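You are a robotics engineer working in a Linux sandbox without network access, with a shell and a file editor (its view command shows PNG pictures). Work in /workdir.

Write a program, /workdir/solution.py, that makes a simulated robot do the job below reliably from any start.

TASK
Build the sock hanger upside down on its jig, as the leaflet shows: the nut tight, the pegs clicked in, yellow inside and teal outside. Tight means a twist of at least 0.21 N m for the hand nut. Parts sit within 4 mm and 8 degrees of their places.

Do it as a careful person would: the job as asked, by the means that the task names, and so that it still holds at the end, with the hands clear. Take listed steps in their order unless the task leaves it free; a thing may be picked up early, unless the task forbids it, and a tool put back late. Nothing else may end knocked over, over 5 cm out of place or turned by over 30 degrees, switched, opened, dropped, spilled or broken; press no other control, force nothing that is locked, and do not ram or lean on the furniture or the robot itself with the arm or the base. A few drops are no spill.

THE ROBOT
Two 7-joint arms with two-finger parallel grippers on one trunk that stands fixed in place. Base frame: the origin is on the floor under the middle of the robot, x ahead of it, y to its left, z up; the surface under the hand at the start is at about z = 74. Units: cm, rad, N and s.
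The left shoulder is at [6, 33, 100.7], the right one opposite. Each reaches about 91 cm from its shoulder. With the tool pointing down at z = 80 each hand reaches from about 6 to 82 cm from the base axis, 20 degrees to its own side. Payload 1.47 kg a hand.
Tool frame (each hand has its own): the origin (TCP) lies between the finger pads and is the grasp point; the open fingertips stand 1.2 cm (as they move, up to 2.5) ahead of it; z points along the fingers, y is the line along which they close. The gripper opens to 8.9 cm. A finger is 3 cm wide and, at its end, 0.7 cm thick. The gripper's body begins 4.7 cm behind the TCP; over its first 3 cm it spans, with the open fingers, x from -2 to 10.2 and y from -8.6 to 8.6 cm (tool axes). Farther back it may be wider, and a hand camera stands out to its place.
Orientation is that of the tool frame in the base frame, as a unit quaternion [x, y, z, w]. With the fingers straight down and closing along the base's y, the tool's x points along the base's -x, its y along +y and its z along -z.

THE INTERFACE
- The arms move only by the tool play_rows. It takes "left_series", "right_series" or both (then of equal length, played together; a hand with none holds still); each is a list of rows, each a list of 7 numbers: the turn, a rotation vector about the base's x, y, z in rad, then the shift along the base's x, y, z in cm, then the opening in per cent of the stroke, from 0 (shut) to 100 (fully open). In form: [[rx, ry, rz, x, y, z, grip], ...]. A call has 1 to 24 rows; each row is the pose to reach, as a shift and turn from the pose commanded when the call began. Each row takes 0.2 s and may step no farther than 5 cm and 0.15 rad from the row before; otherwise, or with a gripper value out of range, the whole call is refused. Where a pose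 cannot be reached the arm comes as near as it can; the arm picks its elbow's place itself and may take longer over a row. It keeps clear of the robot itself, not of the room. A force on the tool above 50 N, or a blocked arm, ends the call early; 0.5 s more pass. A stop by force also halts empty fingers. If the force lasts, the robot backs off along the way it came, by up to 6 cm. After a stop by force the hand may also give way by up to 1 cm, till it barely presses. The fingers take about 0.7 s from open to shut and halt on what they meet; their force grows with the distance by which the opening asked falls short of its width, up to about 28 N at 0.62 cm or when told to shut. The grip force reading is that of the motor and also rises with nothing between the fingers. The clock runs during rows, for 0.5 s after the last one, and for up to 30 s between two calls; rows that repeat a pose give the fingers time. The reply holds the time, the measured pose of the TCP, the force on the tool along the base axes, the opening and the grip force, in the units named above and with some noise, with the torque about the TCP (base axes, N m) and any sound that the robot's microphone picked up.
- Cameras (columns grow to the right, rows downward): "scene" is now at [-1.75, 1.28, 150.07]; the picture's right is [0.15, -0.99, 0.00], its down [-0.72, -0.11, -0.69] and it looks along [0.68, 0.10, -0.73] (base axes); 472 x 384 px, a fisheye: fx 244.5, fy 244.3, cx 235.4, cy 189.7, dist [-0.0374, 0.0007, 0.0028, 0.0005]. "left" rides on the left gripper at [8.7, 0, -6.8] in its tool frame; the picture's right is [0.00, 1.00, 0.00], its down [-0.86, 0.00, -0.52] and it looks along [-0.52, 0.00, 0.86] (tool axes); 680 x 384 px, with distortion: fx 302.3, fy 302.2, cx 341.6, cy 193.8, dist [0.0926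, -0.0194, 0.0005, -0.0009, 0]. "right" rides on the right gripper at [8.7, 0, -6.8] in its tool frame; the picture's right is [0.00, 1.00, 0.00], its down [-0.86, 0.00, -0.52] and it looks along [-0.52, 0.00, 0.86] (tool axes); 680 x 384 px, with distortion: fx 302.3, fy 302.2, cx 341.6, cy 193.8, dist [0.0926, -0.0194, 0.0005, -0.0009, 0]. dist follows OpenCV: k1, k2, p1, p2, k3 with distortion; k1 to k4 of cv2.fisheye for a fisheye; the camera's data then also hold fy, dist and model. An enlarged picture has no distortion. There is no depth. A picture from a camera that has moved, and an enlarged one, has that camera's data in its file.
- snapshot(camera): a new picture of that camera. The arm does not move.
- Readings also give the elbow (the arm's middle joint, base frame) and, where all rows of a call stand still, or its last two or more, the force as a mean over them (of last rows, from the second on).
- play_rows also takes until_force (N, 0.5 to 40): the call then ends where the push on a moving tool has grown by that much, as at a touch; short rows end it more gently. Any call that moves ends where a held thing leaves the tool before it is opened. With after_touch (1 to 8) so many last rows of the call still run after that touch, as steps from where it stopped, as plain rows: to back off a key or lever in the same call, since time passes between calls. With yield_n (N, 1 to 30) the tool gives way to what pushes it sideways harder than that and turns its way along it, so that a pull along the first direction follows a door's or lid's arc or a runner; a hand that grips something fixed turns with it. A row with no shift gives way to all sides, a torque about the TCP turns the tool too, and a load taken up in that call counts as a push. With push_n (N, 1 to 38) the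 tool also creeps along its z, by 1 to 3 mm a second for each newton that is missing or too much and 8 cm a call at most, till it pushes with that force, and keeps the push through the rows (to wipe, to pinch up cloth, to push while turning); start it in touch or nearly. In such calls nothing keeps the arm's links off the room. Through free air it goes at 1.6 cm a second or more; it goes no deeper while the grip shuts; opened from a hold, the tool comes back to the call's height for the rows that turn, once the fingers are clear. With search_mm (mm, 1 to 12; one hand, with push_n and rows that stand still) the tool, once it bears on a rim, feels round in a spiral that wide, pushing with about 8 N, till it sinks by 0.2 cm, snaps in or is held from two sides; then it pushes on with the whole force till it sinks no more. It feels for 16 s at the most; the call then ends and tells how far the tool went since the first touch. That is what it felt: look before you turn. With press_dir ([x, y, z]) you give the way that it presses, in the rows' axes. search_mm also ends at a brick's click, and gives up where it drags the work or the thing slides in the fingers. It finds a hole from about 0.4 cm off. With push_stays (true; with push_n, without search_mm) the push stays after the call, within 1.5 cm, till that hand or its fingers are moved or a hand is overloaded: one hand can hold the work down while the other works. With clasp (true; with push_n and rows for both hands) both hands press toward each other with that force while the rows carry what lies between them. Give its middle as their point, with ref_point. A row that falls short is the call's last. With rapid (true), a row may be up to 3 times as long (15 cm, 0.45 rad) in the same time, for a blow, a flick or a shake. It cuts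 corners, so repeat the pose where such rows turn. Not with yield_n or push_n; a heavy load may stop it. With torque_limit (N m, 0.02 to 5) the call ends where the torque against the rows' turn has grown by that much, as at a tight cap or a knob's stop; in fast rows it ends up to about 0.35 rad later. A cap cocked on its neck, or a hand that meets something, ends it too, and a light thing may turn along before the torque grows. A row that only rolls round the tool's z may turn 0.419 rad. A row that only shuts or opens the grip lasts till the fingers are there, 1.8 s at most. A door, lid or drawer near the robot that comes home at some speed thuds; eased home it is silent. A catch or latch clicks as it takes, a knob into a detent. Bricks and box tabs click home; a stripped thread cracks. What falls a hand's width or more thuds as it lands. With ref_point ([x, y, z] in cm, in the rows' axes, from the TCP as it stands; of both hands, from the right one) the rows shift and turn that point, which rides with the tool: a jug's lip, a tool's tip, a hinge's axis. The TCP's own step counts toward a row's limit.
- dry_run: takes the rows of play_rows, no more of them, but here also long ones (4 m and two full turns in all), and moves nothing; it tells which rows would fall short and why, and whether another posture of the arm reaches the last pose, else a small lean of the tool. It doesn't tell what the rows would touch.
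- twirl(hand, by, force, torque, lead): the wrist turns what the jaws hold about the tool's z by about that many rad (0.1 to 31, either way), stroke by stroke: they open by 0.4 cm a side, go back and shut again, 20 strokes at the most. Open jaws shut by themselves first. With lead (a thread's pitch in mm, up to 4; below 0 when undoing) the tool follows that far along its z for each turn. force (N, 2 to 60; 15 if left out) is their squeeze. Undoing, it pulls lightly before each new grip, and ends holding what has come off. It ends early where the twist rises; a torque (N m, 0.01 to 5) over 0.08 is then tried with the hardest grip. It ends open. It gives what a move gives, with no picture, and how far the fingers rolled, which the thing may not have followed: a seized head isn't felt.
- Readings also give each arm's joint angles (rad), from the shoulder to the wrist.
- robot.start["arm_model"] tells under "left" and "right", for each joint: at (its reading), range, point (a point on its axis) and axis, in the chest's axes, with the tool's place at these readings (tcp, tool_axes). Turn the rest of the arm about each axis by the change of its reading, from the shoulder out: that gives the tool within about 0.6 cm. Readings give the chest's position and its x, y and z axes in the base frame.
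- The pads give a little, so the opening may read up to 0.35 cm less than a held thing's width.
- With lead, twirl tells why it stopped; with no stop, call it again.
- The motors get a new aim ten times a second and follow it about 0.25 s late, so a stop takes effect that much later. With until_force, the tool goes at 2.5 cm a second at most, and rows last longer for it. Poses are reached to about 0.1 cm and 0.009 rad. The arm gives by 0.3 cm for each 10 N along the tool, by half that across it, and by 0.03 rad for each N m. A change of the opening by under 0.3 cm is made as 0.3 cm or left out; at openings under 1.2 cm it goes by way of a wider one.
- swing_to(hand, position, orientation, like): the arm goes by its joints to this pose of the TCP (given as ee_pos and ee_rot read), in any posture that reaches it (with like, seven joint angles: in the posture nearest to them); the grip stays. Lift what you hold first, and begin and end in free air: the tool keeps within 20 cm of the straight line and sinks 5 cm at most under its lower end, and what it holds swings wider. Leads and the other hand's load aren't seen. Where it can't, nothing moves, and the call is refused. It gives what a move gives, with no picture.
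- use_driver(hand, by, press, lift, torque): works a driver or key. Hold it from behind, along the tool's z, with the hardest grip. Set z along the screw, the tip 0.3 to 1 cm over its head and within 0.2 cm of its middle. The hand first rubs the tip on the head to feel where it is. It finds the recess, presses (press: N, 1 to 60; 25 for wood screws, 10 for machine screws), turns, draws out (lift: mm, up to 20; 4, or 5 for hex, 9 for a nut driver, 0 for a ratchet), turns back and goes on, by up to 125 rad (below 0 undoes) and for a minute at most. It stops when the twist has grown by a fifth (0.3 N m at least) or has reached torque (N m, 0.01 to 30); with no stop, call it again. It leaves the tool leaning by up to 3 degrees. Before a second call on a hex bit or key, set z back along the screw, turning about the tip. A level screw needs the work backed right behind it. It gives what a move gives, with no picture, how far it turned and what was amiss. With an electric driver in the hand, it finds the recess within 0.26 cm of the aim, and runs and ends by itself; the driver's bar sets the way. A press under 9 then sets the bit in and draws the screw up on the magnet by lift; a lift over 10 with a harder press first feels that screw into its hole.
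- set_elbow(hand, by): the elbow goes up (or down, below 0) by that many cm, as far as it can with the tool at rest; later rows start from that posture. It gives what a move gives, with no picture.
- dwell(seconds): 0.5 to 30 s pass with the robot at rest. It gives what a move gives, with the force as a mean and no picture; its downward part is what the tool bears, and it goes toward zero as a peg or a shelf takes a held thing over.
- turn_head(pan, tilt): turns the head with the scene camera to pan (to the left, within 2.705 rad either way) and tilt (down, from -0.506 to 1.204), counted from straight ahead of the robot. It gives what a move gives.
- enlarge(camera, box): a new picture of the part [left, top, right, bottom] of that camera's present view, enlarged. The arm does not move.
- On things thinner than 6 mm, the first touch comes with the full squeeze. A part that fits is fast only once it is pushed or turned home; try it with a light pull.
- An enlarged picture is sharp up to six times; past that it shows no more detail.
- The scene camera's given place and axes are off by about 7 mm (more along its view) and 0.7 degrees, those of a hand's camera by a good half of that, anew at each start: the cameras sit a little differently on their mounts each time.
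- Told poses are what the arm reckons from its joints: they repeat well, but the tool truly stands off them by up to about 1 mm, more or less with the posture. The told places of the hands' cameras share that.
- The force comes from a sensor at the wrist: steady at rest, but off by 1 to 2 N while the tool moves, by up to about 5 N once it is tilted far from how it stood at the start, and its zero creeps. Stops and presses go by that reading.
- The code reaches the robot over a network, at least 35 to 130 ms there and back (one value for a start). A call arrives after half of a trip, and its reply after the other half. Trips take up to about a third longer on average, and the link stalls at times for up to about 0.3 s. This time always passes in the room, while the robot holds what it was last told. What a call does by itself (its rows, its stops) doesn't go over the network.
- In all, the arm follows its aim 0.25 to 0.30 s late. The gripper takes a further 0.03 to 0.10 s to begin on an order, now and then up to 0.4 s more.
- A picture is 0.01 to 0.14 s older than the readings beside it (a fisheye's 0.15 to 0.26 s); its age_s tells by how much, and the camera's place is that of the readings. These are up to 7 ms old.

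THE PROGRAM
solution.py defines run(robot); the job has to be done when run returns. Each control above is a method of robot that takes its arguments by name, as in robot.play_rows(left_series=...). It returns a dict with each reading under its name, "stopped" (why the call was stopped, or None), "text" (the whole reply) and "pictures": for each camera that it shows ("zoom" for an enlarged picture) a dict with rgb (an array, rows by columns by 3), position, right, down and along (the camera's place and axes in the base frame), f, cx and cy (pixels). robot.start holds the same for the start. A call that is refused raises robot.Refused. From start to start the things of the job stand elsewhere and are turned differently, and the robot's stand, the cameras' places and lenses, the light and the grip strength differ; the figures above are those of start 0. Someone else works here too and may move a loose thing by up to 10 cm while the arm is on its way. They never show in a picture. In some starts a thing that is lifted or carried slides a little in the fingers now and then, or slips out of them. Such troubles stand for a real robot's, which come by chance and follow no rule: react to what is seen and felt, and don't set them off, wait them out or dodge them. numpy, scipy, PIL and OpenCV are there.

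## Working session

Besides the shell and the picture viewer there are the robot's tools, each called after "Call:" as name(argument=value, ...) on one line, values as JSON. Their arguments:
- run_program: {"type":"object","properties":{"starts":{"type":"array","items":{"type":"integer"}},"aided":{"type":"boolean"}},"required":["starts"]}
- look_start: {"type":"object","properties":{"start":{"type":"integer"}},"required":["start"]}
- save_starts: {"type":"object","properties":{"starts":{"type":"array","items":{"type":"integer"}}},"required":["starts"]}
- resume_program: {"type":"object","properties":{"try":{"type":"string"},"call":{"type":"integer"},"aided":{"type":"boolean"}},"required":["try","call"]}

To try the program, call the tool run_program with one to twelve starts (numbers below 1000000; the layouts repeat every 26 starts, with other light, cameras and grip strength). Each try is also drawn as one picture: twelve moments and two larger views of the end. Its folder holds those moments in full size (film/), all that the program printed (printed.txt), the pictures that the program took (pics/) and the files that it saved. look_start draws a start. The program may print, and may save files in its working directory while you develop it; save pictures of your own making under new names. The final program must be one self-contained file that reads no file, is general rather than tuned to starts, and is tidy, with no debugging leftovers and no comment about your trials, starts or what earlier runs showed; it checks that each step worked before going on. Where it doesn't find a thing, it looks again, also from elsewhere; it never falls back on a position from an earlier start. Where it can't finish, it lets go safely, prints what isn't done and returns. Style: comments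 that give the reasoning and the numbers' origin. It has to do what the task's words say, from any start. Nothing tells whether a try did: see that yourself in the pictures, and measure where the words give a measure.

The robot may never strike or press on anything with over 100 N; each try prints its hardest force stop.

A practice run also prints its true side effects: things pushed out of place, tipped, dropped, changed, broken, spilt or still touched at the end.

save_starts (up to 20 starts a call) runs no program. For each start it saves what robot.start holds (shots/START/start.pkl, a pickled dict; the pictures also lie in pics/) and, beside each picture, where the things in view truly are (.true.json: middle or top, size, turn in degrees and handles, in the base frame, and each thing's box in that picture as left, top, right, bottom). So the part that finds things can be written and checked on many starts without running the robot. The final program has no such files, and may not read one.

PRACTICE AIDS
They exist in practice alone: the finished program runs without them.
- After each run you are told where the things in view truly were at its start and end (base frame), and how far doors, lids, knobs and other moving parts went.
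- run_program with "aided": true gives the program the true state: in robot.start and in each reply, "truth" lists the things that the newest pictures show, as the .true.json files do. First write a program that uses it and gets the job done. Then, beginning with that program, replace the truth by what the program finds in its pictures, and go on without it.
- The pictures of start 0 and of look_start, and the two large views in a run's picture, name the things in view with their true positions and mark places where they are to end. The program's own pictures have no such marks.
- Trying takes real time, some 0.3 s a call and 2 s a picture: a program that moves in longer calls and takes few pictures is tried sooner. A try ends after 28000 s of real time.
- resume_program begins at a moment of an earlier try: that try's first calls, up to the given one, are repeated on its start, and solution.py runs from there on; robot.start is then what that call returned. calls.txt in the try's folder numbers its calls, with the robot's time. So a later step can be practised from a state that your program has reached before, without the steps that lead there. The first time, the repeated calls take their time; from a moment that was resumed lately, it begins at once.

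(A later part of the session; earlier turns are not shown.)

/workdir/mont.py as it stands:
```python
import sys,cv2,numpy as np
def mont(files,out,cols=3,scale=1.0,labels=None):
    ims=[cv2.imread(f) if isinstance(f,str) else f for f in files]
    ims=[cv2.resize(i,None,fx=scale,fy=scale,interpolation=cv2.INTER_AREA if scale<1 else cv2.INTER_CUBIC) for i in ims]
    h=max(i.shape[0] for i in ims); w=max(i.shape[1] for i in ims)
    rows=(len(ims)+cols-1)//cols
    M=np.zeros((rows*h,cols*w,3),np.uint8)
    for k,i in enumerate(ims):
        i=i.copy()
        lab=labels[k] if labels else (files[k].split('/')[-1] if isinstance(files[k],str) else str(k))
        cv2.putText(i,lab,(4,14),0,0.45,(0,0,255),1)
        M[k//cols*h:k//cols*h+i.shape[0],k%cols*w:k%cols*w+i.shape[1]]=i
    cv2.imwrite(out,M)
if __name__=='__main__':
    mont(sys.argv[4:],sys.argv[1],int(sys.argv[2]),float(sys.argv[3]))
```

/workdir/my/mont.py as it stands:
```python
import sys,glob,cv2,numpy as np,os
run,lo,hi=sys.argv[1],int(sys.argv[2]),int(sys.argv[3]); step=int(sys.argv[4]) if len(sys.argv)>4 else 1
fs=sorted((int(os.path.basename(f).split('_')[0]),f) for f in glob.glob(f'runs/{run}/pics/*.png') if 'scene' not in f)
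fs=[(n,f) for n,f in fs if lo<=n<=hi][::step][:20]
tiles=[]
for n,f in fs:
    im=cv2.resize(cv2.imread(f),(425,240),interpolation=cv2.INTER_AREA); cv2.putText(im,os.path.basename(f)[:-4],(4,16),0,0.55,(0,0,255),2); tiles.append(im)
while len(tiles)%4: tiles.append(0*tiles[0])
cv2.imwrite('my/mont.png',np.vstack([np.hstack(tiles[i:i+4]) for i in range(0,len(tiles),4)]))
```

Call:
run_program(starts=[312,313,314,315,316,317,318,319,320,321,322,323], aided=false)

```text
start 312: the program ran to its end; ended at 768 s after 472 calls; force stops 0; side effects: none; picture: runs/050_start312/film.png
truly, at the start (base frame, cm): hanger arm middle [38.6, 21.5, 74.7], turned 85.0 degrees; hanger arm middle [47.0, 23.8, 74.7], turned -94.0 degrees; hanger arm middle [70.8, 32.1, 74.7], turned 86.0 degrees; hanger arm middle [52.3, 34.4, 74.7], turned 106.0 degrees; hanger arm middle [63.0, 35.4, 74.7], turned 103.0 degrees; hanger arm middle [58.3, 20.6, 74.7], turned 142.0 degrees; locking disc middle [80.6, -34.9, 74.8], turned 52.0 degrees; hand nut middle [63.2, -19.8, 74.7], turned -114.0 degrees; yellow swivel peg middle [42.6, -17.7, 78.3], turned -110.0 degrees; yellow swivel peg middle [41.0, -21.9, 78.3], turned -110.0 degrees; yellow swivel peg middle [39.5, -26.1, 78.3], turned -110.0 degrees; yellow swivel peg middle [46.5, -19.1, 78.3], turned -110.0 degrees; yellow swivel peg middle [45.0, -23.3, 78.3], turned -110.0 degrees; yellow swivel peg middle [43.4, -27.6, 78.3], turned -110.0 degrees; teal swivel peg middle [50.5, -20.6, 78.3], turned -110.0 degrees; teal swivel peg middle [48.9, -24.8, 78.3], turned -110.0 degrees
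truly, at the end (base frame, cm): hanger arm middle [51.2, 7.7, 82.4], turned 90.0 degrees; hanger arm middle [43.1, -5.2, 82.4], turned -152.0 degrees; hanger arm middle [50.3, -9.9, 82.4], turned -94.0 degrees; hanger arm middle [58.8, 2.9, 82.4], turned 28.0 degrees; hanger arm middle [58.2, -6.0, 82.4], turned -34.0 degrees; hanger arm middle [43.4, 3.6, 82.4], turned 149.0 degrees; locking disc middle [51.0, -1.1, 83.9], turned 56.0 degrees; hand nut middle [50.9, -1.1, 85.4], turned -100.0 degrees; yellow swivel peg middle [51.2, 7.4, 85.9], turned -91.0 degrees; yellow swivel peg middle [43.7, 3.4, 85.9], turned -32.0 degrees; yellow swivel peg middle [50.3, -9.6, 85.9], turned -93.0 degrees; yellow swivel peg middle [43.4, -5.0, 85.9], turned -153.0 degrees; yellow swivel peg middle [57.9, -5.8, 85.9], turned -34.0 degrees; yellow swivel peg middle [58.5, 2.7, 85.9], turned -153.0 degrees; teal swivel peg middle [63.8, 5.5, 85.9], turned -154.0 degrees; teal swivel peg middle [62.9, -9.2, 85.9], turned -34.0 degrees
The sock hanger is built.

start 313: the program ran to its end; ended at 801 s after 468 calls; force stops 0; side effects: none; picture: runs/050_start313/film.png
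truly, at the start (base frame, cm): hanger arm middle [33.1, 18.4, 74.7], turned -118.0 degrees; hanger arm middle [68.1, 25.6, 74.7], turned 115.0 degrees; hanger arm middle [38.5, 37.1, 74.7], turned 39.0 degrees; hanger arm middle [48.5, 18.8, 74.7], turned 116.0 degrees; hanger arm middle [65.9, -16.5, 74.7], turned -86.0 degrees; hanger arm middle [47.8, 34.0, 74.7], turned 101.0 degrees; locking disc middle [56.5, -28.2, 74.8], turned 112.0 degrees; hand nut middle [62.4, -38.7, 74.7], turned -105.0 degrees; yellow swivel peg middle [33.4, -21.0, 78.3], turned -97.0 degrees; yellow swivel peg middle [32.8, -25.4, 78.3], turned -97.0 degrees; yellow swivel peg middle [32.3, -29.9, 78.3], turned -97.0 degrees; yellow swivel peg middle [37.6, -21.5, 78.3], turned -97.0 degrees; yellow swivel peg middle [37.0, -25.9, 78.3], turned -97.0 degrees; yellow swivel peg middle [36.4, -30.4, 78.3], turned -97.0 degrees; teal swivel peg middle [41.7, -22.0, 78.3], turned -97.0 degrees; teal swivel peg middle [41.2, -26.5, 78.3], turned -97.0 degrees
truly, at the end (base frame, cm): hanger arm middle [38.2, -5.3, 82.4], turned -151.0 degrees; hanger arm middle [53.8, 3.2, 82.4], turned 30.0 degrees; hanger arm middle [53.5, -5.8, 82.4], turned -32.0 degrees; hanger arm middle [38.4, 3.4, 82.4], turned 151.0 degrees; hanger arm middle [45.7, -10.0, 82.4], turned -92.0 degrees; hanger arm middle [46.1, 7.7, 82.4], turned 91.0 degrees; locking disc middle [46.1, -1.1, 83.9], turned 138.0 degrees; hand nut middle [46.0, -1.1, 85.4], turned -78.0 degrees; yellow swivel peg middle [38.5, -5.2, 85.9], turned -151.0 degrees; yellow swivel peg middle [53.2, -5.6, 85.9], turned -32.0 degrees; yellow swivel peg middle [53.5, 3.0, 85.9], turned -151.0 degrees; yellow swivel peg middle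 [45.7, -9.6, 85.9], turned -92.0 degrees; yellow swivel peg middle [38.7, 3.2, 85.9], turned -32.0 degrees; yellow swivel peg middle [46.1, 7.3, 85.9], turned -90.0 degrees; teal swivel peg middle [58.7, 6.0, 85.9], turned -150.0 degrees; teal swivel peg middle [33.5, 6.2, 85.9], turned -31.0 degrees
The sock hanger is built.

start 314: the program ran to its end; ended at 861 s after 538 calls; force stops 0; side effects: none; picture: runs/050_start314/film.png
truly, at the start (base frame, cm): hanger arm middle [44.6, 34.1, 74.7], turned 81.0 degrees; hanger arm middle [58.9, 34.9, 74.7], turned 84.0 degrees; hanger arm middle [59.1, 20.9, 74.7], turned 176.0 degrees; hanger arm middle [46.4, 17.9, 74.7], turned -88.0 degrees; hanger arm middle [64.9, 34.2, 74.7], turned 98.0 degrees; hanger arm middle [75.5, 28.9, 74.7], turned 96.0 degrees; locking disc middle [79.8, -31.7, 74.8], turned 163.0 degrees; hand nut middle [69.0, -40.2, 74.7], turned -50.0 degrees; yellow swivel peg middle [55.1, -13.6, 78.3], turned -84.0 degrees; yellow swivel peg middle [55.6, -18.0, 78.3], turned -84.0 degrees; yellow swivel peg middle [56.1, -22.5, 78.3], turned -84.0 degrees; yellow swivel peg middle [59.3, -13.1, 78.3], turned -84.0 degrees; yellow swivel peg middle [59.8, -17.6, 78.3], turned -84.0 degrees; yellow swivel peg middle [60.2, -22.1, 78.3], turned -84.0 degrees; teal swivel peg middle [63.4, -12.6, 78.3], turned -84.0 degrees; teal swivel peg middle [63.9, -17.1, 78.3], turned -84.0 degrees
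truly, at the end (base frame, cm): hanger arm middle [68.5, -0.8, 82.4], turned -32.0 degrees; hanger arm middle [68.8, 8.0, 82.4], turned 28.0 degrees; hanger arm middle [53.4, 8.5, 82.4], turned 150.0 degrees; hanger arm middle [53.2, -0.4, 82.4], turned -151.0 degrees; hanger arm middle [60.4, -5.0, 82.4], turned -94.0 degrees; hanger arm middle [61.2, 12.7, 82.4], turned 90.0 degrees; locking disc middle [61.0, 3.9, 83.9], turned -169.0 degrees; hand nut middle [61.0, 3.9, 85.4], turned -25.0 degrees; yellow swivel peg middle [68.2, -0.7, 85.9], turned -33.0 degrees; yellow swivel peg middle [53.5, -0.2, 85.9], turned 29.0 degrees; yellow swivel peg middle [60.4, -4.6, 85.9], turned -93.0 degrees; yellow swivel peg middle [68.5, 7.8, 85.9], turned -153.0 degrees; yellow swivel peg middle [53.7, 8.3, 85.9], turned -31.0 degrees; teal swivel peg middle [60.0, -10.6, 85.9], turned -94.0 degrees; teal swivel peg middle [48.6, 11.3, 85.9], turned -30.0 degrees; teal swivel peg middle [48.2, -3.1, 85.9], turned 29.0 degrees
The sock hanger is built.

start 315: the program ran to its end; ended at 759 s after 451 calls; force stops 0; side effects: none; picture: runs/050_start315/film.png
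truly, at the start (base frame, cm): hanger arm middle [65.6, 21.0, 74.7], turned 81.0 degrees; hanger arm middle [31.8, 35.1, 74.7], turned -136.0 degrees; hanger arm middle [43.6, 14.8, 74.7], turned 63.0 degrees; hanger arm middle [52.4, 17.3, 74.7], turned 69.0 degrees; hanger arm middle [43.0, 29.9, 74.7], turned 61.0 degrees; hanger arm middle [28.0, 12.4, 74.7], turned 122.0 degrees; locking disc middle [41.0, -43.4, 74.8], turned 125.0 degrees; hand nut middle [24.8, -47.7, 74.7], turned 59.0 degrees; yellow swivel peg middle [28.0, -21.4, 78.3], turned -96.0 degrees; yellow swivel peg middle [27.6, -25.8, 78.3], turned -96.0 degrees; yellow swivel peg middle [27.1, -30.3, 78.3], turned -96.0 degrees; yellow swivel peg middle [32.2, -21.8, 78.3], turned -96.0 degrees; yellow swivel peg middle [31.7, -26.2, 78.3], turned -96.0 degrees; yellow swivel peg middle [31.3, -30.7, 78.3], turned -96.0 degrees; teal swivel peg middle [36.4, -22.2, 78.3], turned -96.0 degrees; teal swivel peg middle [35.9, -26.6, 78.3], turned -96.0 degrees
truly, at the end (base frame, cm): hanger arm middle [41.1, -15.0, 82.4], turned -88.0 degrees; hanger arm middle [33.3, -10.6, 82.4], turned -149.0 degrees; hanger arm middle [40.9, 2.7, 82.4], turned 91.0 degrees; hanger arm middle [33.2, -1.9, 82.4], turned 153.0 degrees; hanger arm middle [48.7, -1.7, 82.4], turned 30.0 degrees; hanger arm middle [48.5, -10.7, 82.4], turned -31.0 degrees; locking disc middle [41.0, -6.1, 83.9], turned -178.0 degrees; hand nut middle [41.0, -6.1, 85.4], turned 145.0 degrees; yellow swivel peg middle [48.3, -1.9, 85.9], turned -150.0 degrees; yellow swivel peg middle [33.6, -10.4, 85.9], turned -149.0 degrees; yellow swivel peg middle [41.1, -14.6, 85.9], turned -87.0 degrees; yellow swivel peg middle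 [33.5, -2.0, 85.9], turned -29.0 degrees; yellow swivel peg middle [48.2, -10.5, 85.9], turned -31.0 degrees; yellow swivel peg middle [40.9, 2.4, 85.9], turned -91.0 degrees; teal swivel peg middle [28.5, -13.6, 85.9], turned 31.0 degrees; teal swivel peg middle [28.2, 0.7, 85.9], turned -29.0 degrees
The sock hanger is built.

start 316: the program ran to its end; ended at 844 s after 483 calls; force stops 0; side effects: none; picture: runs/050_start316/film.png
truly, at the start (base frame, cm): hanger arm middle [36.1, 19.5, 74.7], turned 1.0 degrees; hanger arm middle [34.7, 39.6, 74.7], turned -132.0 degrees; hanger arm middle [58.0, 33.0, 74.7], turned 92.0 degrees; hanger arm middle [46.4, 28.6, 74.7], turned -99.0 degrees; hanger arm middle [50.8, 27.6, 74.7], turned 91.0 degrees; hanger arm middle [61.6, 16.1, 74.7], turned 130.0 degrees; locking disc middle [64.3, -24.9, 74.8], turned 17.0 degrees; hand nut middle [33.5, -35.8, 74.7], turned -116.0 degrees; yellow swivel peg middle [33.9, -15.3, 78.3], turned -99.0 degrees; yellow swivel peg middle [33.2, -19.8, 78.3], turned -99.0 degrees; yellow swivel peg middle [32.4, -24.2, 78.3], turned -99.0 degrees; yellow swivel peg middle [38.0, -16.0, 78.3], turned -99.0 degrees; yellow swivel peg middle [37.3, -20.4, 78.3], turned -99.0 degrees; yellow swivel peg middle [36.6, -24.9, 78.3], turned -99.0 degrees; teal swivel peg middle [42.2, -16.7, 78.3], turned -99.0 degrees; teal swivel peg middle [41.4, -21.1, 78.3], turned -99.0 degrees
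truly, at the end (base frame, cm): hanger arm middle [53.5, -5.7, 82.4], turned -31.0 degrees; hanger arm middle [45.6, -9.9, 82.4], turned -92.0 degrees; hanger arm middle [38.4, 3.4, 82.4], turned 151.0 degrees; hanger arm middle [38.2, -5.5, 82.4], turned -150.0 degrees; hanger arm middle [46.0, 7.7, 82.4], turned 91.0 degrees; hanger arm middle [53.7, 3.1, 82.4], turned 29.0 degrees; locking disc middle [46.0, -1.1, 83.9], turned 43.0 degrees; hand nut middle [46.0, -1.1, 85.4], turned -91.0 degrees; yellow swivel peg middle [46.0, 7.4, 85.9], turned -90.0 degrees; yellow swivel peg middle [53.2, -5.5, 85.9], turned -30.0 degrees; yellow swivel peg middle [38.5, -5.3, 85.9], turned -150.0 degrees; yellow swivel peg middle [45.6, -9.6, 85.9], turned -92.0 degrees; yellow swivel peg middle [38.7, 3.2, 85.9], turned -30.0 degrees; yellow swivel peg middle [53.4, 3.0, 85.9], turned -151.0 degrees; teal swivel peg middle [33.3, -8.3, 85.9], turned 30.0 degrees; teal swivel peg middle [33.5, 6.2, 85.9], turned -31.0 degrees
The sock hanger is built.

start 317: the program ran to its end; ended at 930 s after 534 calls; force stops 0; side effects: none; picture: runs/050_start317/film.png
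truly, at the start (base frame, cm): hanger arm middle [43.6, 34.6, 74.7], turned -100.0 degrees; hanger arm middle [89.0, 24.5, 74.7], turned 84.0 degrees; hanger arm middle [82.4, -2.6, 74.7], turned 79.0 degrees; hanger arm middle [55.0, 37.6, 74.7], turned 153.0 degrees; hanger arm middle [54.2, 28.7, 74.7], turned -174.0 degrees; hanger arm middle [65.8, 31.8, 74.7], turned 88.0 degrees; locking disc middle [76.7, -21.7, 74.8], turned -45.0 degrees; hand nut middle [69.0, -33.4, 74.7], turned 141.0 degrees; yellow swivel peg middle [48.3, -26.2, 78.3], turned -113.0 degrees; yellow swivel peg middle [46.5, -30.3, 78.3], turned -113.0 degrees; yellow swivel peg middle [44.7, -34.4, 78.3], turned -113.0 degrees; yellow swivel peg middle [52.1, -27.9, 78.3], turned -113.0 degrees; yellow swivel peg middle [50.3, -32.0, 78.3], turned -113.0 degrees; yellow swivel peg middle [48.5, -36.1, 78.3], turned -113.0 degrees; teal swivel peg middle [56.0, -29.5, 78.3], turned -113.0 degrees; teal swivel peg middle [54.2, -33.7, 78.3], turned -113.0 degrees
truly, at the end (base frame, cm): hanger arm middle [68.1, -6.3, 82.4], turned -36.0 degrees; hanger arm middle [53.0, -5.1, 82.4], turned -152.0 degrees; hanger arm middle [53.6, 3.8, 82.4], turned 146.0 degrees; hanger arm middle [61.5, 7.7, 82.4], turned 87.0 degrees; hanger arm middle [60.0, -9.9, 82.4], turned -97.0 degrees; hanger arm middle [68.8, 2.8, 82.4], turned 27.0 degrees; locking disc middle [61.0, -1.2, 83.9], turned -30.0 degrees; hand nut middle [60.9, -1.1, 85.4], turned 166.0 degrees; yellow swivel peg middle [61.5, 7.3, 85.9], turned -93.0 degrees; yellow swivel peg middle [53.4, -4.9, 85.9], turned -153.0 degrees; yellow swivel peg middle [68.5, 2.6, 85.9], turned -154.0 degrees; yellow swivel peg middle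 [67.8, -6.1, 85.9], turned -36.0 degrees; yellow swivel peg middle [53.9, 3.6, 85.9], turned -34.0 degrees; teal swivel peg middle [73.9, 5.3, 85.9], turned -154.0 degrees; teal swivel peg middle [72.6, -9.6, 85.9], turned -37.0 degrees; teal swivel peg middle [48.0, -7.8, 85.9], turned -151.0 degrees
Trouble: stopped in row 4 (left hand): the held thing left the tool; the commanded pose is now the measured one
The sock hanger is built.

start 318: the program ran to its end; ended at 823 s after 497 calls; force stops 0; side effects: none; picture: runs/050_start318/film.png
truly, at the start (base frame, cm): hanger arm middle [52.0, 13.6, 74.7], turned 177.0 degrees; hanger arm middle [47.6, 36.5, 74.7], turned -11.0 degrees; hanger arm middle [46.2, 23.7, 74.7], turned 70.0 degrees; hanger arm middle [36.9, 11.4, 74.7], turned -51.0 degrees; hanger arm middle [57.7, 22.8, 74.7], turned 107.0 degrees; hanger arm middle [66.1, 6.7, 74.7], turned 86.0 degrees; locking disc middle [64.0, -34.0, 74.8], turned 144.0 degrees; hand nut middle [66.0, -44.5, 74.7], turned -151.0 degrees; yellow swivel peg middle [33.8, -31.8, 78.3], turned -92.0 degrees; yellow swivel peg middle [33.7, -36.3, 78.3], turned -92.0 degrees; yellow swivel peg middle [33.5, -40.8, 78.3], turned -92.0 degrees; yellow swivel peg middle [38.0, -32.0, 78.3], turned -92.0 degrees; yellow swivel peg middle [37.9, -36.5, 78.3], turned -92.0 degrees; yellow swivel peg middle [37.7, -41.0, 78.3], turned -92.0 degrees; teal swivel peg middle [42.2, -32.1, 78.3], turned -92.0 degrees; teal swivel peg middle [42.1, -36.6, 78.3], turned -92.0 degrees
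truly, at the end (base frame, cm): hanger arm middle [43.2, -1.7, 82.4], turned 152.0 degrees; hanger arm middle [50.9, -14.9, 82.4], turned -90.0 degrees; hanger arm middle [58.6, -10.4, 82.4], turned -29.0 degrees; hanger arm middle [43.3, -10.5, 82.4], turned -149.0 degrees; hanger arm middle [50.8, 2.8, 82.4], turned 92.0 degrees; hanger arm middle [58.6, -1.7, 82.4], turned 30.0 degrees; locking disc middle [50.9, -6.0, 83.9], turned 172.0 degrees; hand nut middle [50.9, -6.1, 85.4], turned -123.0 degrees; yellow swivel peg middle [43.5, -1.9, 85.9], turned -29.0 degrees; yellow swivel peg middle [43.6, -10.3, 85.9], turned -150.0 degrees; yellow swivel peg middle [58.3, -1.9, 85.9], turned 30.0 degrees; yellow swivel peg middle [50.9, -14.5, 85.9], turned -89.0 degrees; yellow swivel peg middle [58.3, -10.3, 85.9], turned -29.0 degrees; yellow swivel peg middle [50.8, 2.4, 85.9], turned -89.0 degrees; teal swivel peg middle [50.9, -20.5, 85.9], turned -89.0 degrees; teal swivel peg middle [38.2, 1.0, 85.9], turned -29.0 degrees
The sock hanger is built.

start 319: the program ran to its end; ended at 844 s after 496 calls; force stops 0; side effects: none; picture: runs/050_start319/film.png
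truly, at the start (base frame, cm): hanger arm middle [58.7, 28.4, 74.7], turned -74.0 degrees; hanger arm middle [49.6, 12.4, 74.7], turned -70.0 degrees; hanger arm middle [80.3, 29.7, 74.7], turned -55.0 degrees; hanger arm middle [66.5, 33.7, 74.7], turned -82.0 degrees; hanger arm middle [78.8, 15.1, 74.7], turned -123.0 degrees; hanger arm middle [63.9, 13.9, 74.7], turned -28.0 degrees; locking disc middle [73.8, -23.6, 74.8], turned 172.0 degrees; hand nut middle [56.3, -42.3, 74.7], turned 57.0 degrees; yellow swivel peg middle [46.9, -26.8, 78.3], turned -76.0 degrees; yellow swivel peg middle [48.0, -31.2, 78.3], turned -76.0 degrees; yellow swivel peg middle [49.1, -35.6, 78.3], turned -76.0 degrees; yellow swivel peg middle [51.0, -25.8, 78.3], turned -76.0 degrees; yellow swivel peg middle [52.1, -30.2, 78.3], turned -76.0 degrees; yellow swivel peg middle [53.2, -34.5, 78.3], turned -76.0 degrees; teal swivel peg middle [55.1, -24.8, 78.3], turned -76.0 degrees; teal swivel peg middle [56.2, -29.1, 78.3], turned -76.0 degrees
truly, at the end (base frame, cm): hanger arm middle [60.7, -15.0, 82.4], turned -91.0 degrees; hanger arm middle [53.3, -1.7, 82.4], turned 151.0 degrees; hanger arm middle [53.2, -10.4, 82.4], turned -150.0 degrees; hanger arm middle [68.6, -1.7, 82.4], turned 30.0 degrees; hanger arm middle [60.9, 2.7, 82.4], turned 91.0 degrees; hanger arm middle [68.4, -10.7, 82.4], turned -31.0 degrees; locking disc middle [61.0, -6.1, 83.9], turned -160.0 degrees; hand nut middle [60.9, -6.1, 85.4], turned 84.0 degrees; yellow swivel peg middle [53.6, -1.8, 85.9], turned -31.0 degrees; yellow swivel peg middle [60.7, -14.6, 85.9], turned -90.0 degrees; yellow swivel peg middle [68.3, -1.9, 85.9], turned -150.0 degrees; yellow swivel peg middle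 [68.1, -10.5, 85.9], turned -31.0 degrees; yellow swivel peg middle [53.5, -10.2, 85.9], turned 29.0 degrees; teal swivel peg middle [73.5, 1.1, 85.9], turned 30.0 degrees; teal swivel peg middle [48.3, -13.3, 85.9], turned -150.0 degrees; teal swivel peg middle [60.7, -20.6, 85.9], turned -91.0 degrees
The sock hanger is built.

start 320: the program ran to its end; ended at 849 s after 508 calls; force stops 0; side effects: none; picture: runs/050_start320/film.png
truly, at the start (base frame, cm): hanger arm middle [61.2, 14.6, 74.7], turned -109.0 degrees; hanger arm middle [74.7, 18.2, 74.7], turned 101.0 degrees; hanger arm middle [45.6, 14.5, 74.7], turned -83.0 degrees; hanger arm middle [81.3, 22.9, 74.7], turned 79.0 degrees; hanger arm middle [53.3, 34.3, 74.7], turned 109.0 degrees; hanger arm middle [69.0, 18.7, 74.7], turned 88.0 degrees; locking disc middle [82.0, -42.4, 74.8], turned -1.0 degrees; hand nut middle [61.2, -23.1, 74.7], turned 97.0 degrees; yellow swivel peg middle [54.1, -29.8, 78.3], turned -117.0 degrees; yellow swivel peg middle [52.1, -33.8, 78.3], turned -117.0 degrees; yellow swivel peg middle [50.0, -37.8, 78.3], turned -117.0 degrees; yellow swivel peg middle [57.9, -31.7, 78.3], turned -117.0 degrees; yellow swivel peg middle [55.8, -35.7, 78.3], turned -117.0 degrees; yellow swivel peg middle [53.7, -39.7, 78.3], turned -117.0 degrees; teal swivel peg middle [61.6, -33.6, 78.3], turned -117.0 degrees; teal swivel peg middle [59.5, -37.6, 78.3], turned -117.0 degrees
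truly, at the end (base frame, cm): hanger arm middle [68.5, -10.7, 82.4], turned -31.0 degrees; hanger arm middle [53.3, -1.6, 82.4], turned 151.0 degrees; hanger arm middle [53.2, -10.4, 82.4], turned -150.0 degrees; hanger arm middle [60.8, -14.9, 82.4], turned -90.0 degrees; hanger arm middle [68.6, -1.8, 82.4], turned 29.0 degrees; hanger arm middle [60.9, 2.8, 82.4], turned 91.0 degrees; locking disc middle [61.0, -6.1, 83.9], turned 27.0 degrees; hand nut middle [60.9, -6.1, 85.4], turned 90.0 degrees; yellow swivel peg middle [68.3, -2.0, 85.9], turned -151.0 degrees; yellow swivel peg middle [60.9, 2.5, 85.9], turned -89.0 degrees; yellow swivel peg middle [53.5, -10.2, 85.9], turned -150.0 degrees; yellow swivel peg middle [68.2, -10.5, 85.9], turned -31.0 degrees; yellow swivel peg middle [60.8, -14.5, 85.9], turned -91.0 degrees; yellow swivel peg middle [53.6, -1.8, 85.9], turned -30.0 degrees; teal swivel peg middle [73.6, 1.0, 85.9], turned -151.0 degrees; teal swivel peg middle [60.9, 8.5, 85.9], turned -89.0 degrees
The sock hanger is built.

start 321: the program ran to its end; ended at 812 s after 479 calls; force stops 0; side effects: none; picture: runs/050_start321/film.png
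truly, at the start (base frame, cm): hanger arm middle [35.3, 69.9, 74.7], turned -64.0 degrees; hanger arm middle [28.4, 75.0, 74.7], turned 98.0 degrees; hanger arm middle [42.5, 67.3, 74.7], turned 87.0 degrees; hanger arm middle [50.1, 63.6, 74.7], turned 130.0 degrees; hanger arm middle [66.2, 61.9, 74.7], turned -123.0 degrees; hanger arm middle [65.3, 37.6, 74.7], turned 81.0 degrees; locking disc middle [72.4, 8.1, 74.8], turned 38.0 degrees; hand nut middle [48.4, -2.3, 74.7], turned -35.0 degrees; yellow swivel peg middle [41.0, 23.4, 78.3], turned -109.0 degrees; yellow swivel peg middle [39.6, 19.1, 78.3], turned -109.0 degrees; yellow swivel peg middle [38.2, 14.8, 78.3], turned -109.0 degrees; yellow swivel peg middle [45.0, 22.0, 78.3], turned -109.0 degrees; yellow swivel peg middle [43.6, 17.8, 78.3], turned -109.0 degrees; yellow swivel peg middle [42.2, 13.5, 78.3], turned -109.0 degrees; teal swivel peg middle [49.0, 20.7, 78.3], turned -109.0 degrees; teal swivel peg middle [47.6, 16.4, 78.3], turned -109.0 degrees
truly, at the end (base frame, cm): hanger arm middle [38.3, 34.4, 82.4], turned -149.0 degrees; hanger arm middle [53.3, 43.7, 82.4], turned 33.0 degrees; hanger arm middle [38.3, 43.3, 82.4], turned 150.0 degrees; hanger arm middle [45.7, 47.8, 82.4], turned 92.0 degrees; hanger arm middle [53.6, 34.6, 82.4], turned -29.0 degrees; hanger arm middle [46.0, 30.1, 82.4], turned -89.0 degrees; locking disc middle [45.9, 38.9, 83.9], turned 75.0 degrees; hand nut middle [45.9, 39.0, 85.4], turned 24.0 degrees; yellow swivel peg middle [38.6, 34.6, 85.9], turned 30.0 degrees; yellow swivel peg middle [38.6, 43.2, 85.9], turned -30.0 degrees; yellow swivel peg middle [53.3, 34.8, 85.8], turned -29.0 degrees; yellow swivel peg middle [46.0, 30.5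, 85.9], turned -88.0 degrees; yellow swivel peg middle [45.7, 47.4, 85.9], turned -89.0 degrees; yellow swivel peg middle [53.1, 43.5, 85.9], turned -147.0 degrees; teal swivel peg middle [58.5, 31.9, 85.9], turned -29.0 degrees; teal swivel peg middle [33.4, 46.2, 85.9], turned -30.0 degrees
The sock hanger is built.

start 322: the program ran to its end; ended at 789 s after 467 calls; force stops 0; side effects: none; picture: runs/050_start322/film.png
truly, at the start (base frame, cm): hanger arm middle [34.6, 41.8, 74.7], turned 165.0 degrees; hanger arm middle [39.2, 28.8, 74.7], turned -4.0 degrees; hanger arm middle [62.1, 33.1, 74.7], turned -7.0 degrees; hanger arm middle [28.6, 29.3, 74.7], turned -98.0 degrees; hanger arm middle [49.8, 32.4, 74.7], turned 102.0 degrees; hanger arm middle [66.2, 20.6, 74.7], turned -175.0 degrees; locking disc middle [51.4, -38.1, 74.8], turned 146.0 degrees; hand nut middle [38.5, -35.2, 74.7], turned 14.0 degrees; yellow swivel peg middle [37.4, -12.4, 78.3], turned -115.0 degrees; yellow swivel peg middle [35.5, -16.5, 78.3], turned -115.0 degrees; yellow swivel peg middle [33.6, -20.5, 78.3], turned -115.0 degrees; yellow swivel peg middle [41.2, -14.1, 78.3], turned -115.0 degrees; yellow swivel peg middle [39.3, -18.2, 78.3], turned -115.0 degrees; yellow swivel peg middle [37.4, -22.3, 78.3], turned -115.0 degrees; teal swivel peg middle [45.0, -15.9, 78.3], turned -115.0 degrees; teal swivel peg middle [43.1, -20.0, 78.3], turned -115.0 degrees
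truly, at the end (base frame, cm): hanger arm middle [38.5, 8.6, 82.4], turned 149.0 degrees; hanger arm middle [53.3, -1.0, 82.4], turned -34.0 degrees; hanger arm middle [53.8, 7.8, 82.4], turned 27.0 degrees; hanger arm middle [38.0, -0.2, 82.4], turned -152.0 degrees; hanger arm middle [46.3, 12.7, 82.4], turned 89.0 degrees; hanger arm middle [45.4, -5.0, 82.4], turned -93.0 degrees; locking disc middle [46.0, 3.9, 83.9], turned -156.0 degrees; hand nut middle [45.9, 3.9, 85.4], turned 67.0 degrees; yellow swivel peg middle [38.8, 8.4, 85.9], turned -33.0 degrees; yellow swivel peg middle [38.4, 0.0, 85.9], turned -152.0 degrees; yellow swivel peg middle [46.3, 12.4, 85.9], turned -92.0 degrees; yellow swivel peg middle [53.0, -0.8, 85.9], turned -34.0 degrees; yellow swivel peg middle [53.5, 7.7, 85.9], turned -154.0 degrees; teal swivel peg middle [58.9, 10.4, 85.9], turned -153.0 degrees; teal swivel peg middle [33.1, -2.9, 85.9], turned -152.0 degrees; teal swivel peg middle [33.7, 11.5, 85.9], turned -31.0 degrees
The sock hanger is built.

start 323: the program ran to its end; ended at 771 s after 483 calls; force stops 0; side effects: none; picture: runs/050_start323/film.png
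truly, at the start (base frame, cm): hanger arm middle [38.6, 23.2, 74.7], turned 92.0 degrees; hanger arm middle [46.5, 29.6, 74.7], turned 74.0 degrees; hanger arm middle [69.0, -3.1, 74.7], turned -84.0 degrees; hanger arm middle [56.2, 31.5, 74.7], turned -84.0 degrees; hanger arm middle [65.7, 14.6, 74.7], turned -25.0 degrees; hanger arm middle [71.4, 28.7, 74.7], turned 90.0 degrees; locking disc middle [67.2, -35.6, 74.8], turned 120.0 degrees; hand nut middle [52.0, -38.6, 74.7], turned 129.0 degrees; yellow swivel peg middle [38.3, -20.0, 78.3], turned -87.0 degrees; yellow swivel peg middle [38.5, -24.4, 78.3], turned -87.0 degrees; yellow swivel peg middle [38.8, -28.9, 78.3], turned -87.0 degrees; yellow swivel peg middle [42.5, -19.7, 78.3], turned -87.0 degrees; yellow swivel peg middle [42.7, -24.2, 78.3], turned -87.0 degrees; yellow swivel peg middle [43.0, -28.7, 78.3], turned -87.0 degrees; teal swivel peg middle [46.7, -19.5, 78.3], turned -87.0 degrees; teal swivel peg middle [46.9, -24.0, 78.3], turned -87.0 degrees
truly, at the end (base frame, cm): hanger arm middle [50.8, 7.8, 82.4], turned 91.0 degrees; hanger arm middle [58.6, 3.2, 82.4], turned 29.0 degrees; hanger arm middle [50.8, -9.9, 82.4], turned -91.0 degrees; hanger arm middle [43.1, -5.4, 82.4], turned -151.0 degrees; hanger arm middle [58.3, -5.8, 82.4], turned -33.0 degrees; hanger arm middle [43.3, 3.4, 82.4], turned 150.0 degrees; locking disc middle [50.9, -1.0, 83.9], turned 145.0 degrees; hand nut middle [50.9, -1.1, 85.4], turned 159.0 degrees; yellow swivel peg middle [43.4, -5.2, 85.9], turned -151.0 degrees; yellow swivel peg middle [50.8, 7.4, 85.9], turned -90.0 degrees; yellow swivel peg middle [50.8, -9.6, 85.9], turned -90.0 degrees; yellow swivel peg middle [43.6,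 3.2, 85.9], turned -30.0 degrees; yellow swivel peg middle [58.1, -5.6, 85.9], turned -32.0 degrees; yellow swivel peg middle [58.3, 3.1, 85.9], turned -151.0 degrees; teal swivel peg middle [50.8, 13.4, 85.9], turned -90.0 degrees; teal swivel peg middle [38.4, 6.2, 85.9], turned -31.0 degrees
The sock hanger is built.
```

```bash
cd /workdir && md5sum solution.py my/final_050.py && cat my/ends.py && python3 my/ends.py 050 && ls runs/050_start317 runs/050_start317/film && cat runs/050_start3*/printed.txt | sort | uniq -c && grep -n -i -E 'stop|left the|thud|crack' runs/050_start317/calls.txt | head
```

```text
00a5da29f9c6e588f6c56ff750c957cd  solution.py
00a5da29f9c6e588f6c56ff750c957cd  my/final_050.py
import sys,glob,cv2,numpy as np
tiles=[]
for d in sorted(glob.glob(f'runs/{sys.argv[1]}_start*')):
    f=sorted(glob.glob(d+'/film/*.png'))[-1]; im=cv2.imread(f); h,w=im.shape[:2]
    im=cv2.resize(im[int(.1*h):int(.68*h),int(.24*w):int(.8*w)],(440,370),interpolation=cv2.INTER_CUBIC); cv2.putText(im,d[-3:],(4,20),0,0.7,(0,0,255),2); tiles.append(im)
while len(tiles)%4: tiles.append(0*tiles[0])
print(h,w)
cv2.imwrite('my/mont.png',np.vstack([np.hstack(tiles[i:i+4]) for i in range(0,len(tiles),4)]))
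400 640
runs/050_start317:
calls.txt
film
film.png
pics
printed.txt
solution.py

runs/050_start317/film:
00_0s.png
01_28s.png
02_66s.png
03_106s.png
04_149s.png
05_219s.png
06_315s.png
07_437s.png
08_599s.png
09_705s.png
10_825s.png
11_930s.png
     12 The sock hanger is built.
      1 Trouble: stopped in row 4 (left hand): the held thing left the tool; the commanded pose is now the measured one
```

View /workdir/my/mont.png

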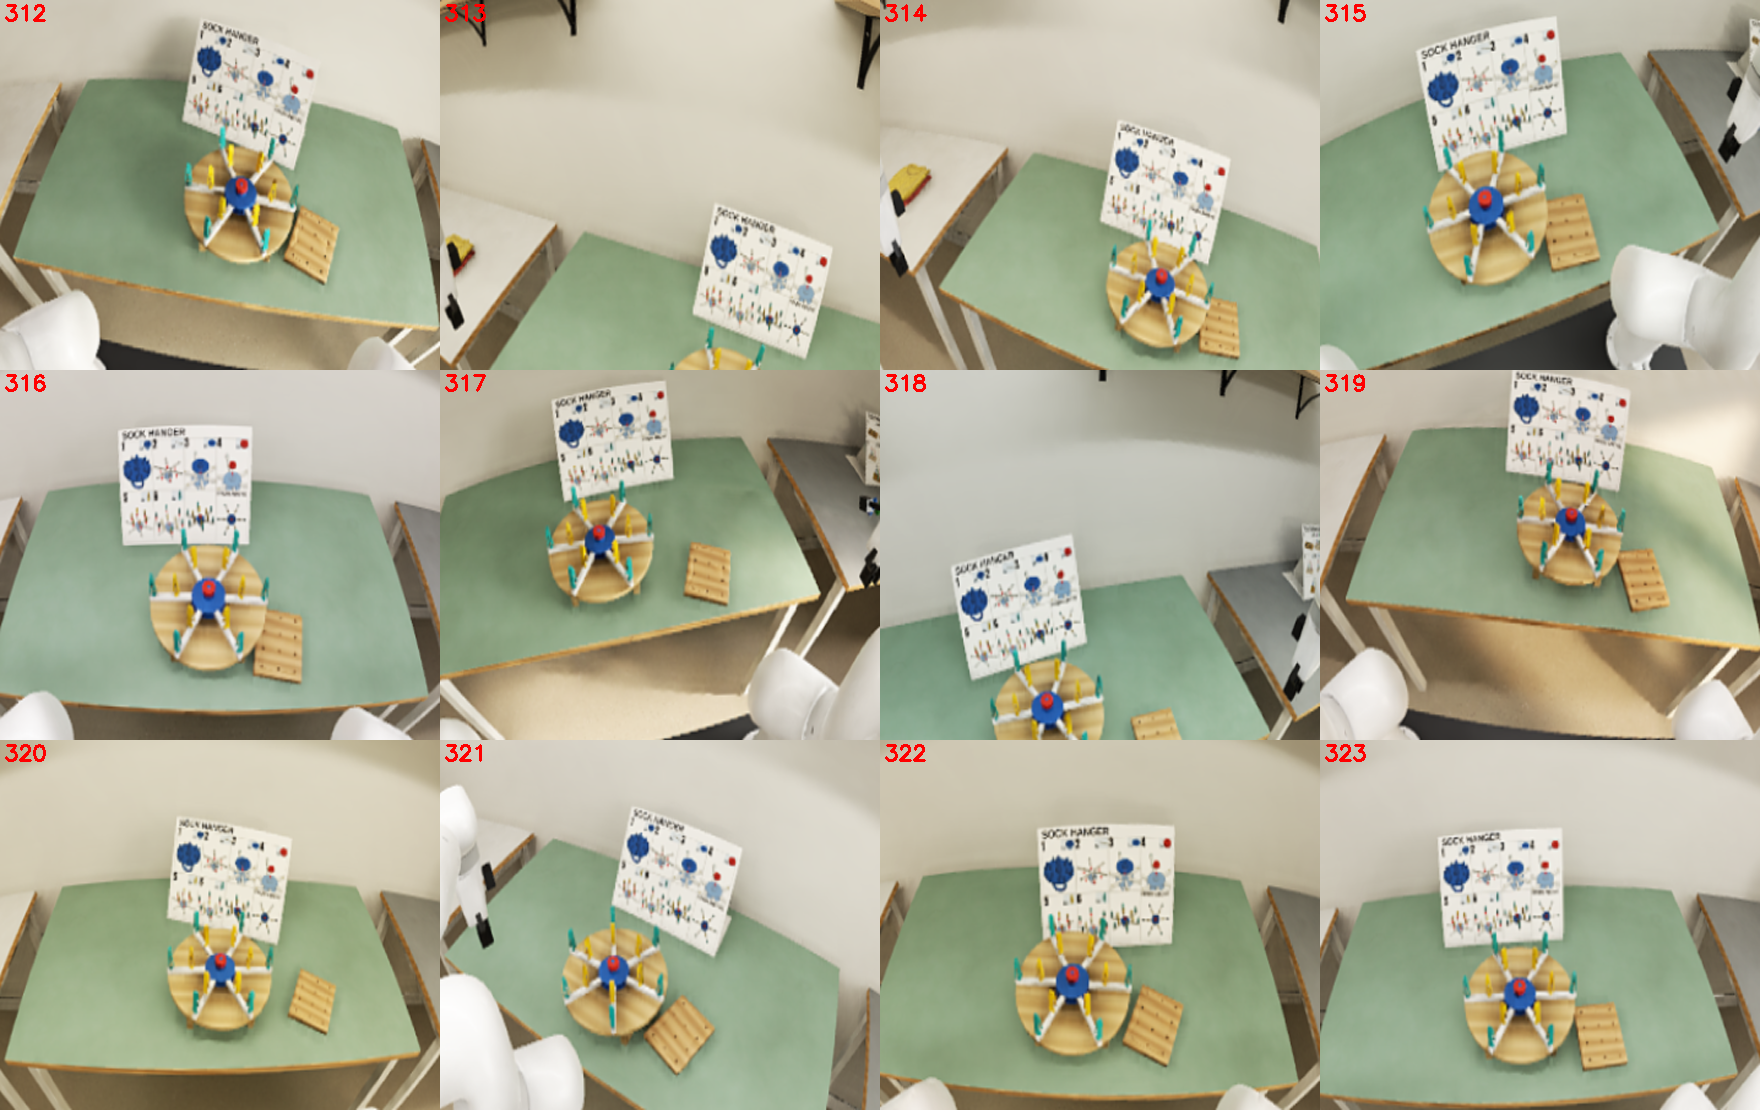

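View /workdir/runs/050_start317/film.png

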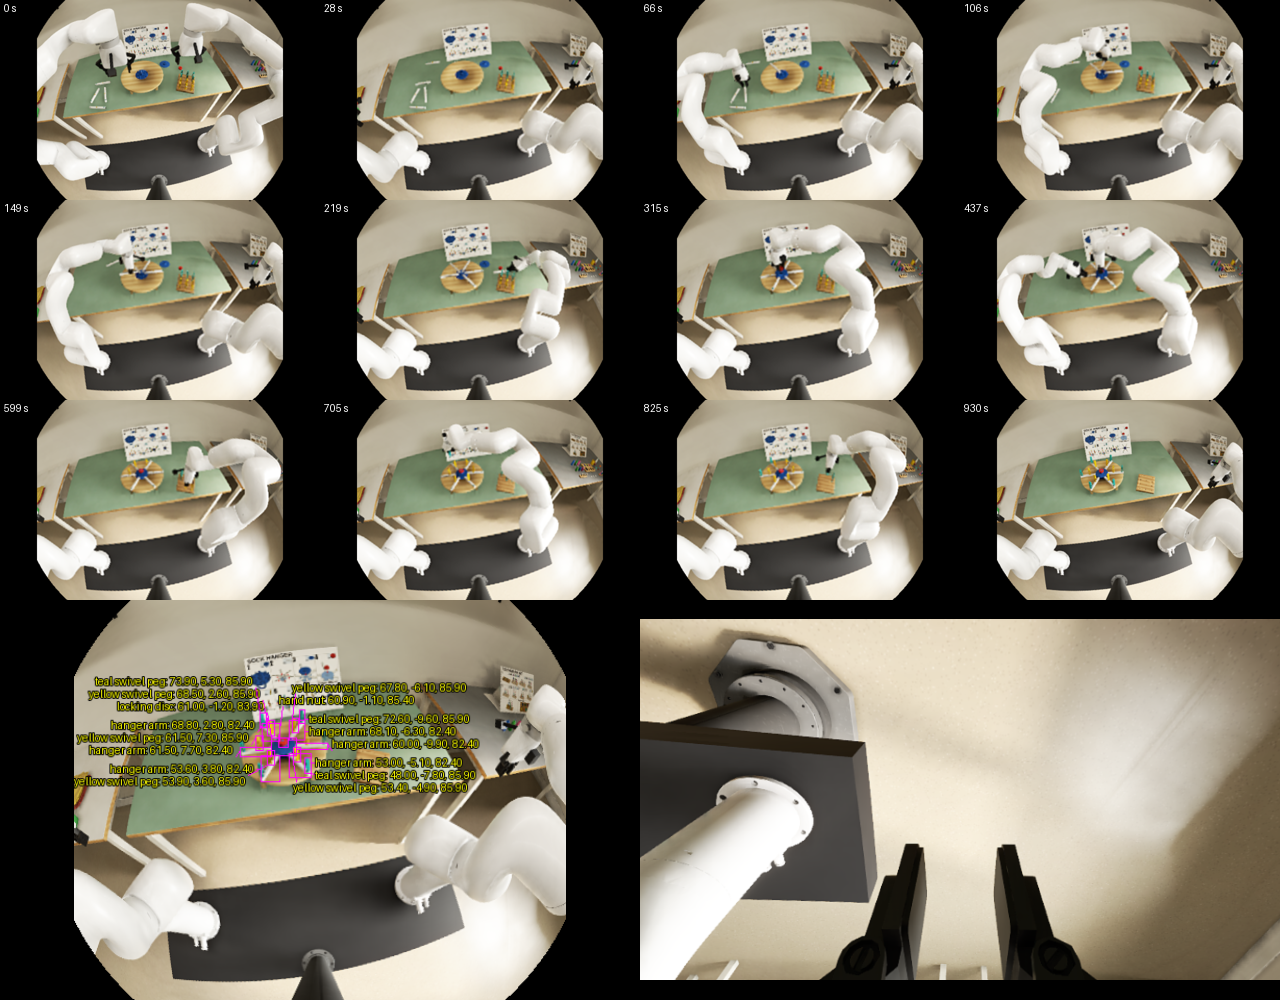

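```bash
cd /workdir && python3 - <<'E'
import glob,os,cv2,numpy as np
tiles=[]
for d in sorted(glob.glob('runs/050_start*')):
    fs=sorted((int(os.path.basename(f).split('_')[0]),f) for f in glob.glob(d+'/pics/*.png') if 'scene' not in f)
    im=cv2.resize(cv2.imread(fs[-1][1]),(560,316),interpolation=cv2.INTER_AREA); cv2.putText(im,d[-3:],(4,22),0,0.8,(0,0,255),2); tiles.append(im)
cv2.imwrite('my/last050.png',np.vstack([np.hstack(tiles[i:i+3]) for i in range(0,12,3)]))
cv2.imwrite('my/ends_313_318.png',np.hstack([cv2.imread(sorted(glob.glob(f'runs/050_start{s}/film/*.png'))[-1]) for s in (313,318)]))
E
ls runs/050_start317/pics | grep png | tr '\n' ' ' | cut -c1-700; python3 my/mont.py 050_start317 20 120
```

```text
000_left.png 000_right.png 000_scene.png 007_scene.png 011_right.png 014_right.png 020_left.png 022_left.png 025_left.png 034_left.png 040_left.png 044_left.png 053_left.png 059_left.png 063_left.png 072_left.png 078_left.png 081_left.png 090_left.png 092_left.png 101_left.png 106_left.png 109_left.png 120_left.png 126_left.png 133_right.png 141_right.png 147_right.png 151_right.png 160_right.png 167_right.png 169_right.png 171_right.png 180_right.png 186_right.png 188_right.png 195_right.png 203_right.png 281_right.png 283_right.png 285_right.png 294_right.png 308_right.png 310_right.png 317_right.png 333_right.png 335_right.png 342_right.png 360_right.png 362_right.png 370_right.png 382_ri
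```

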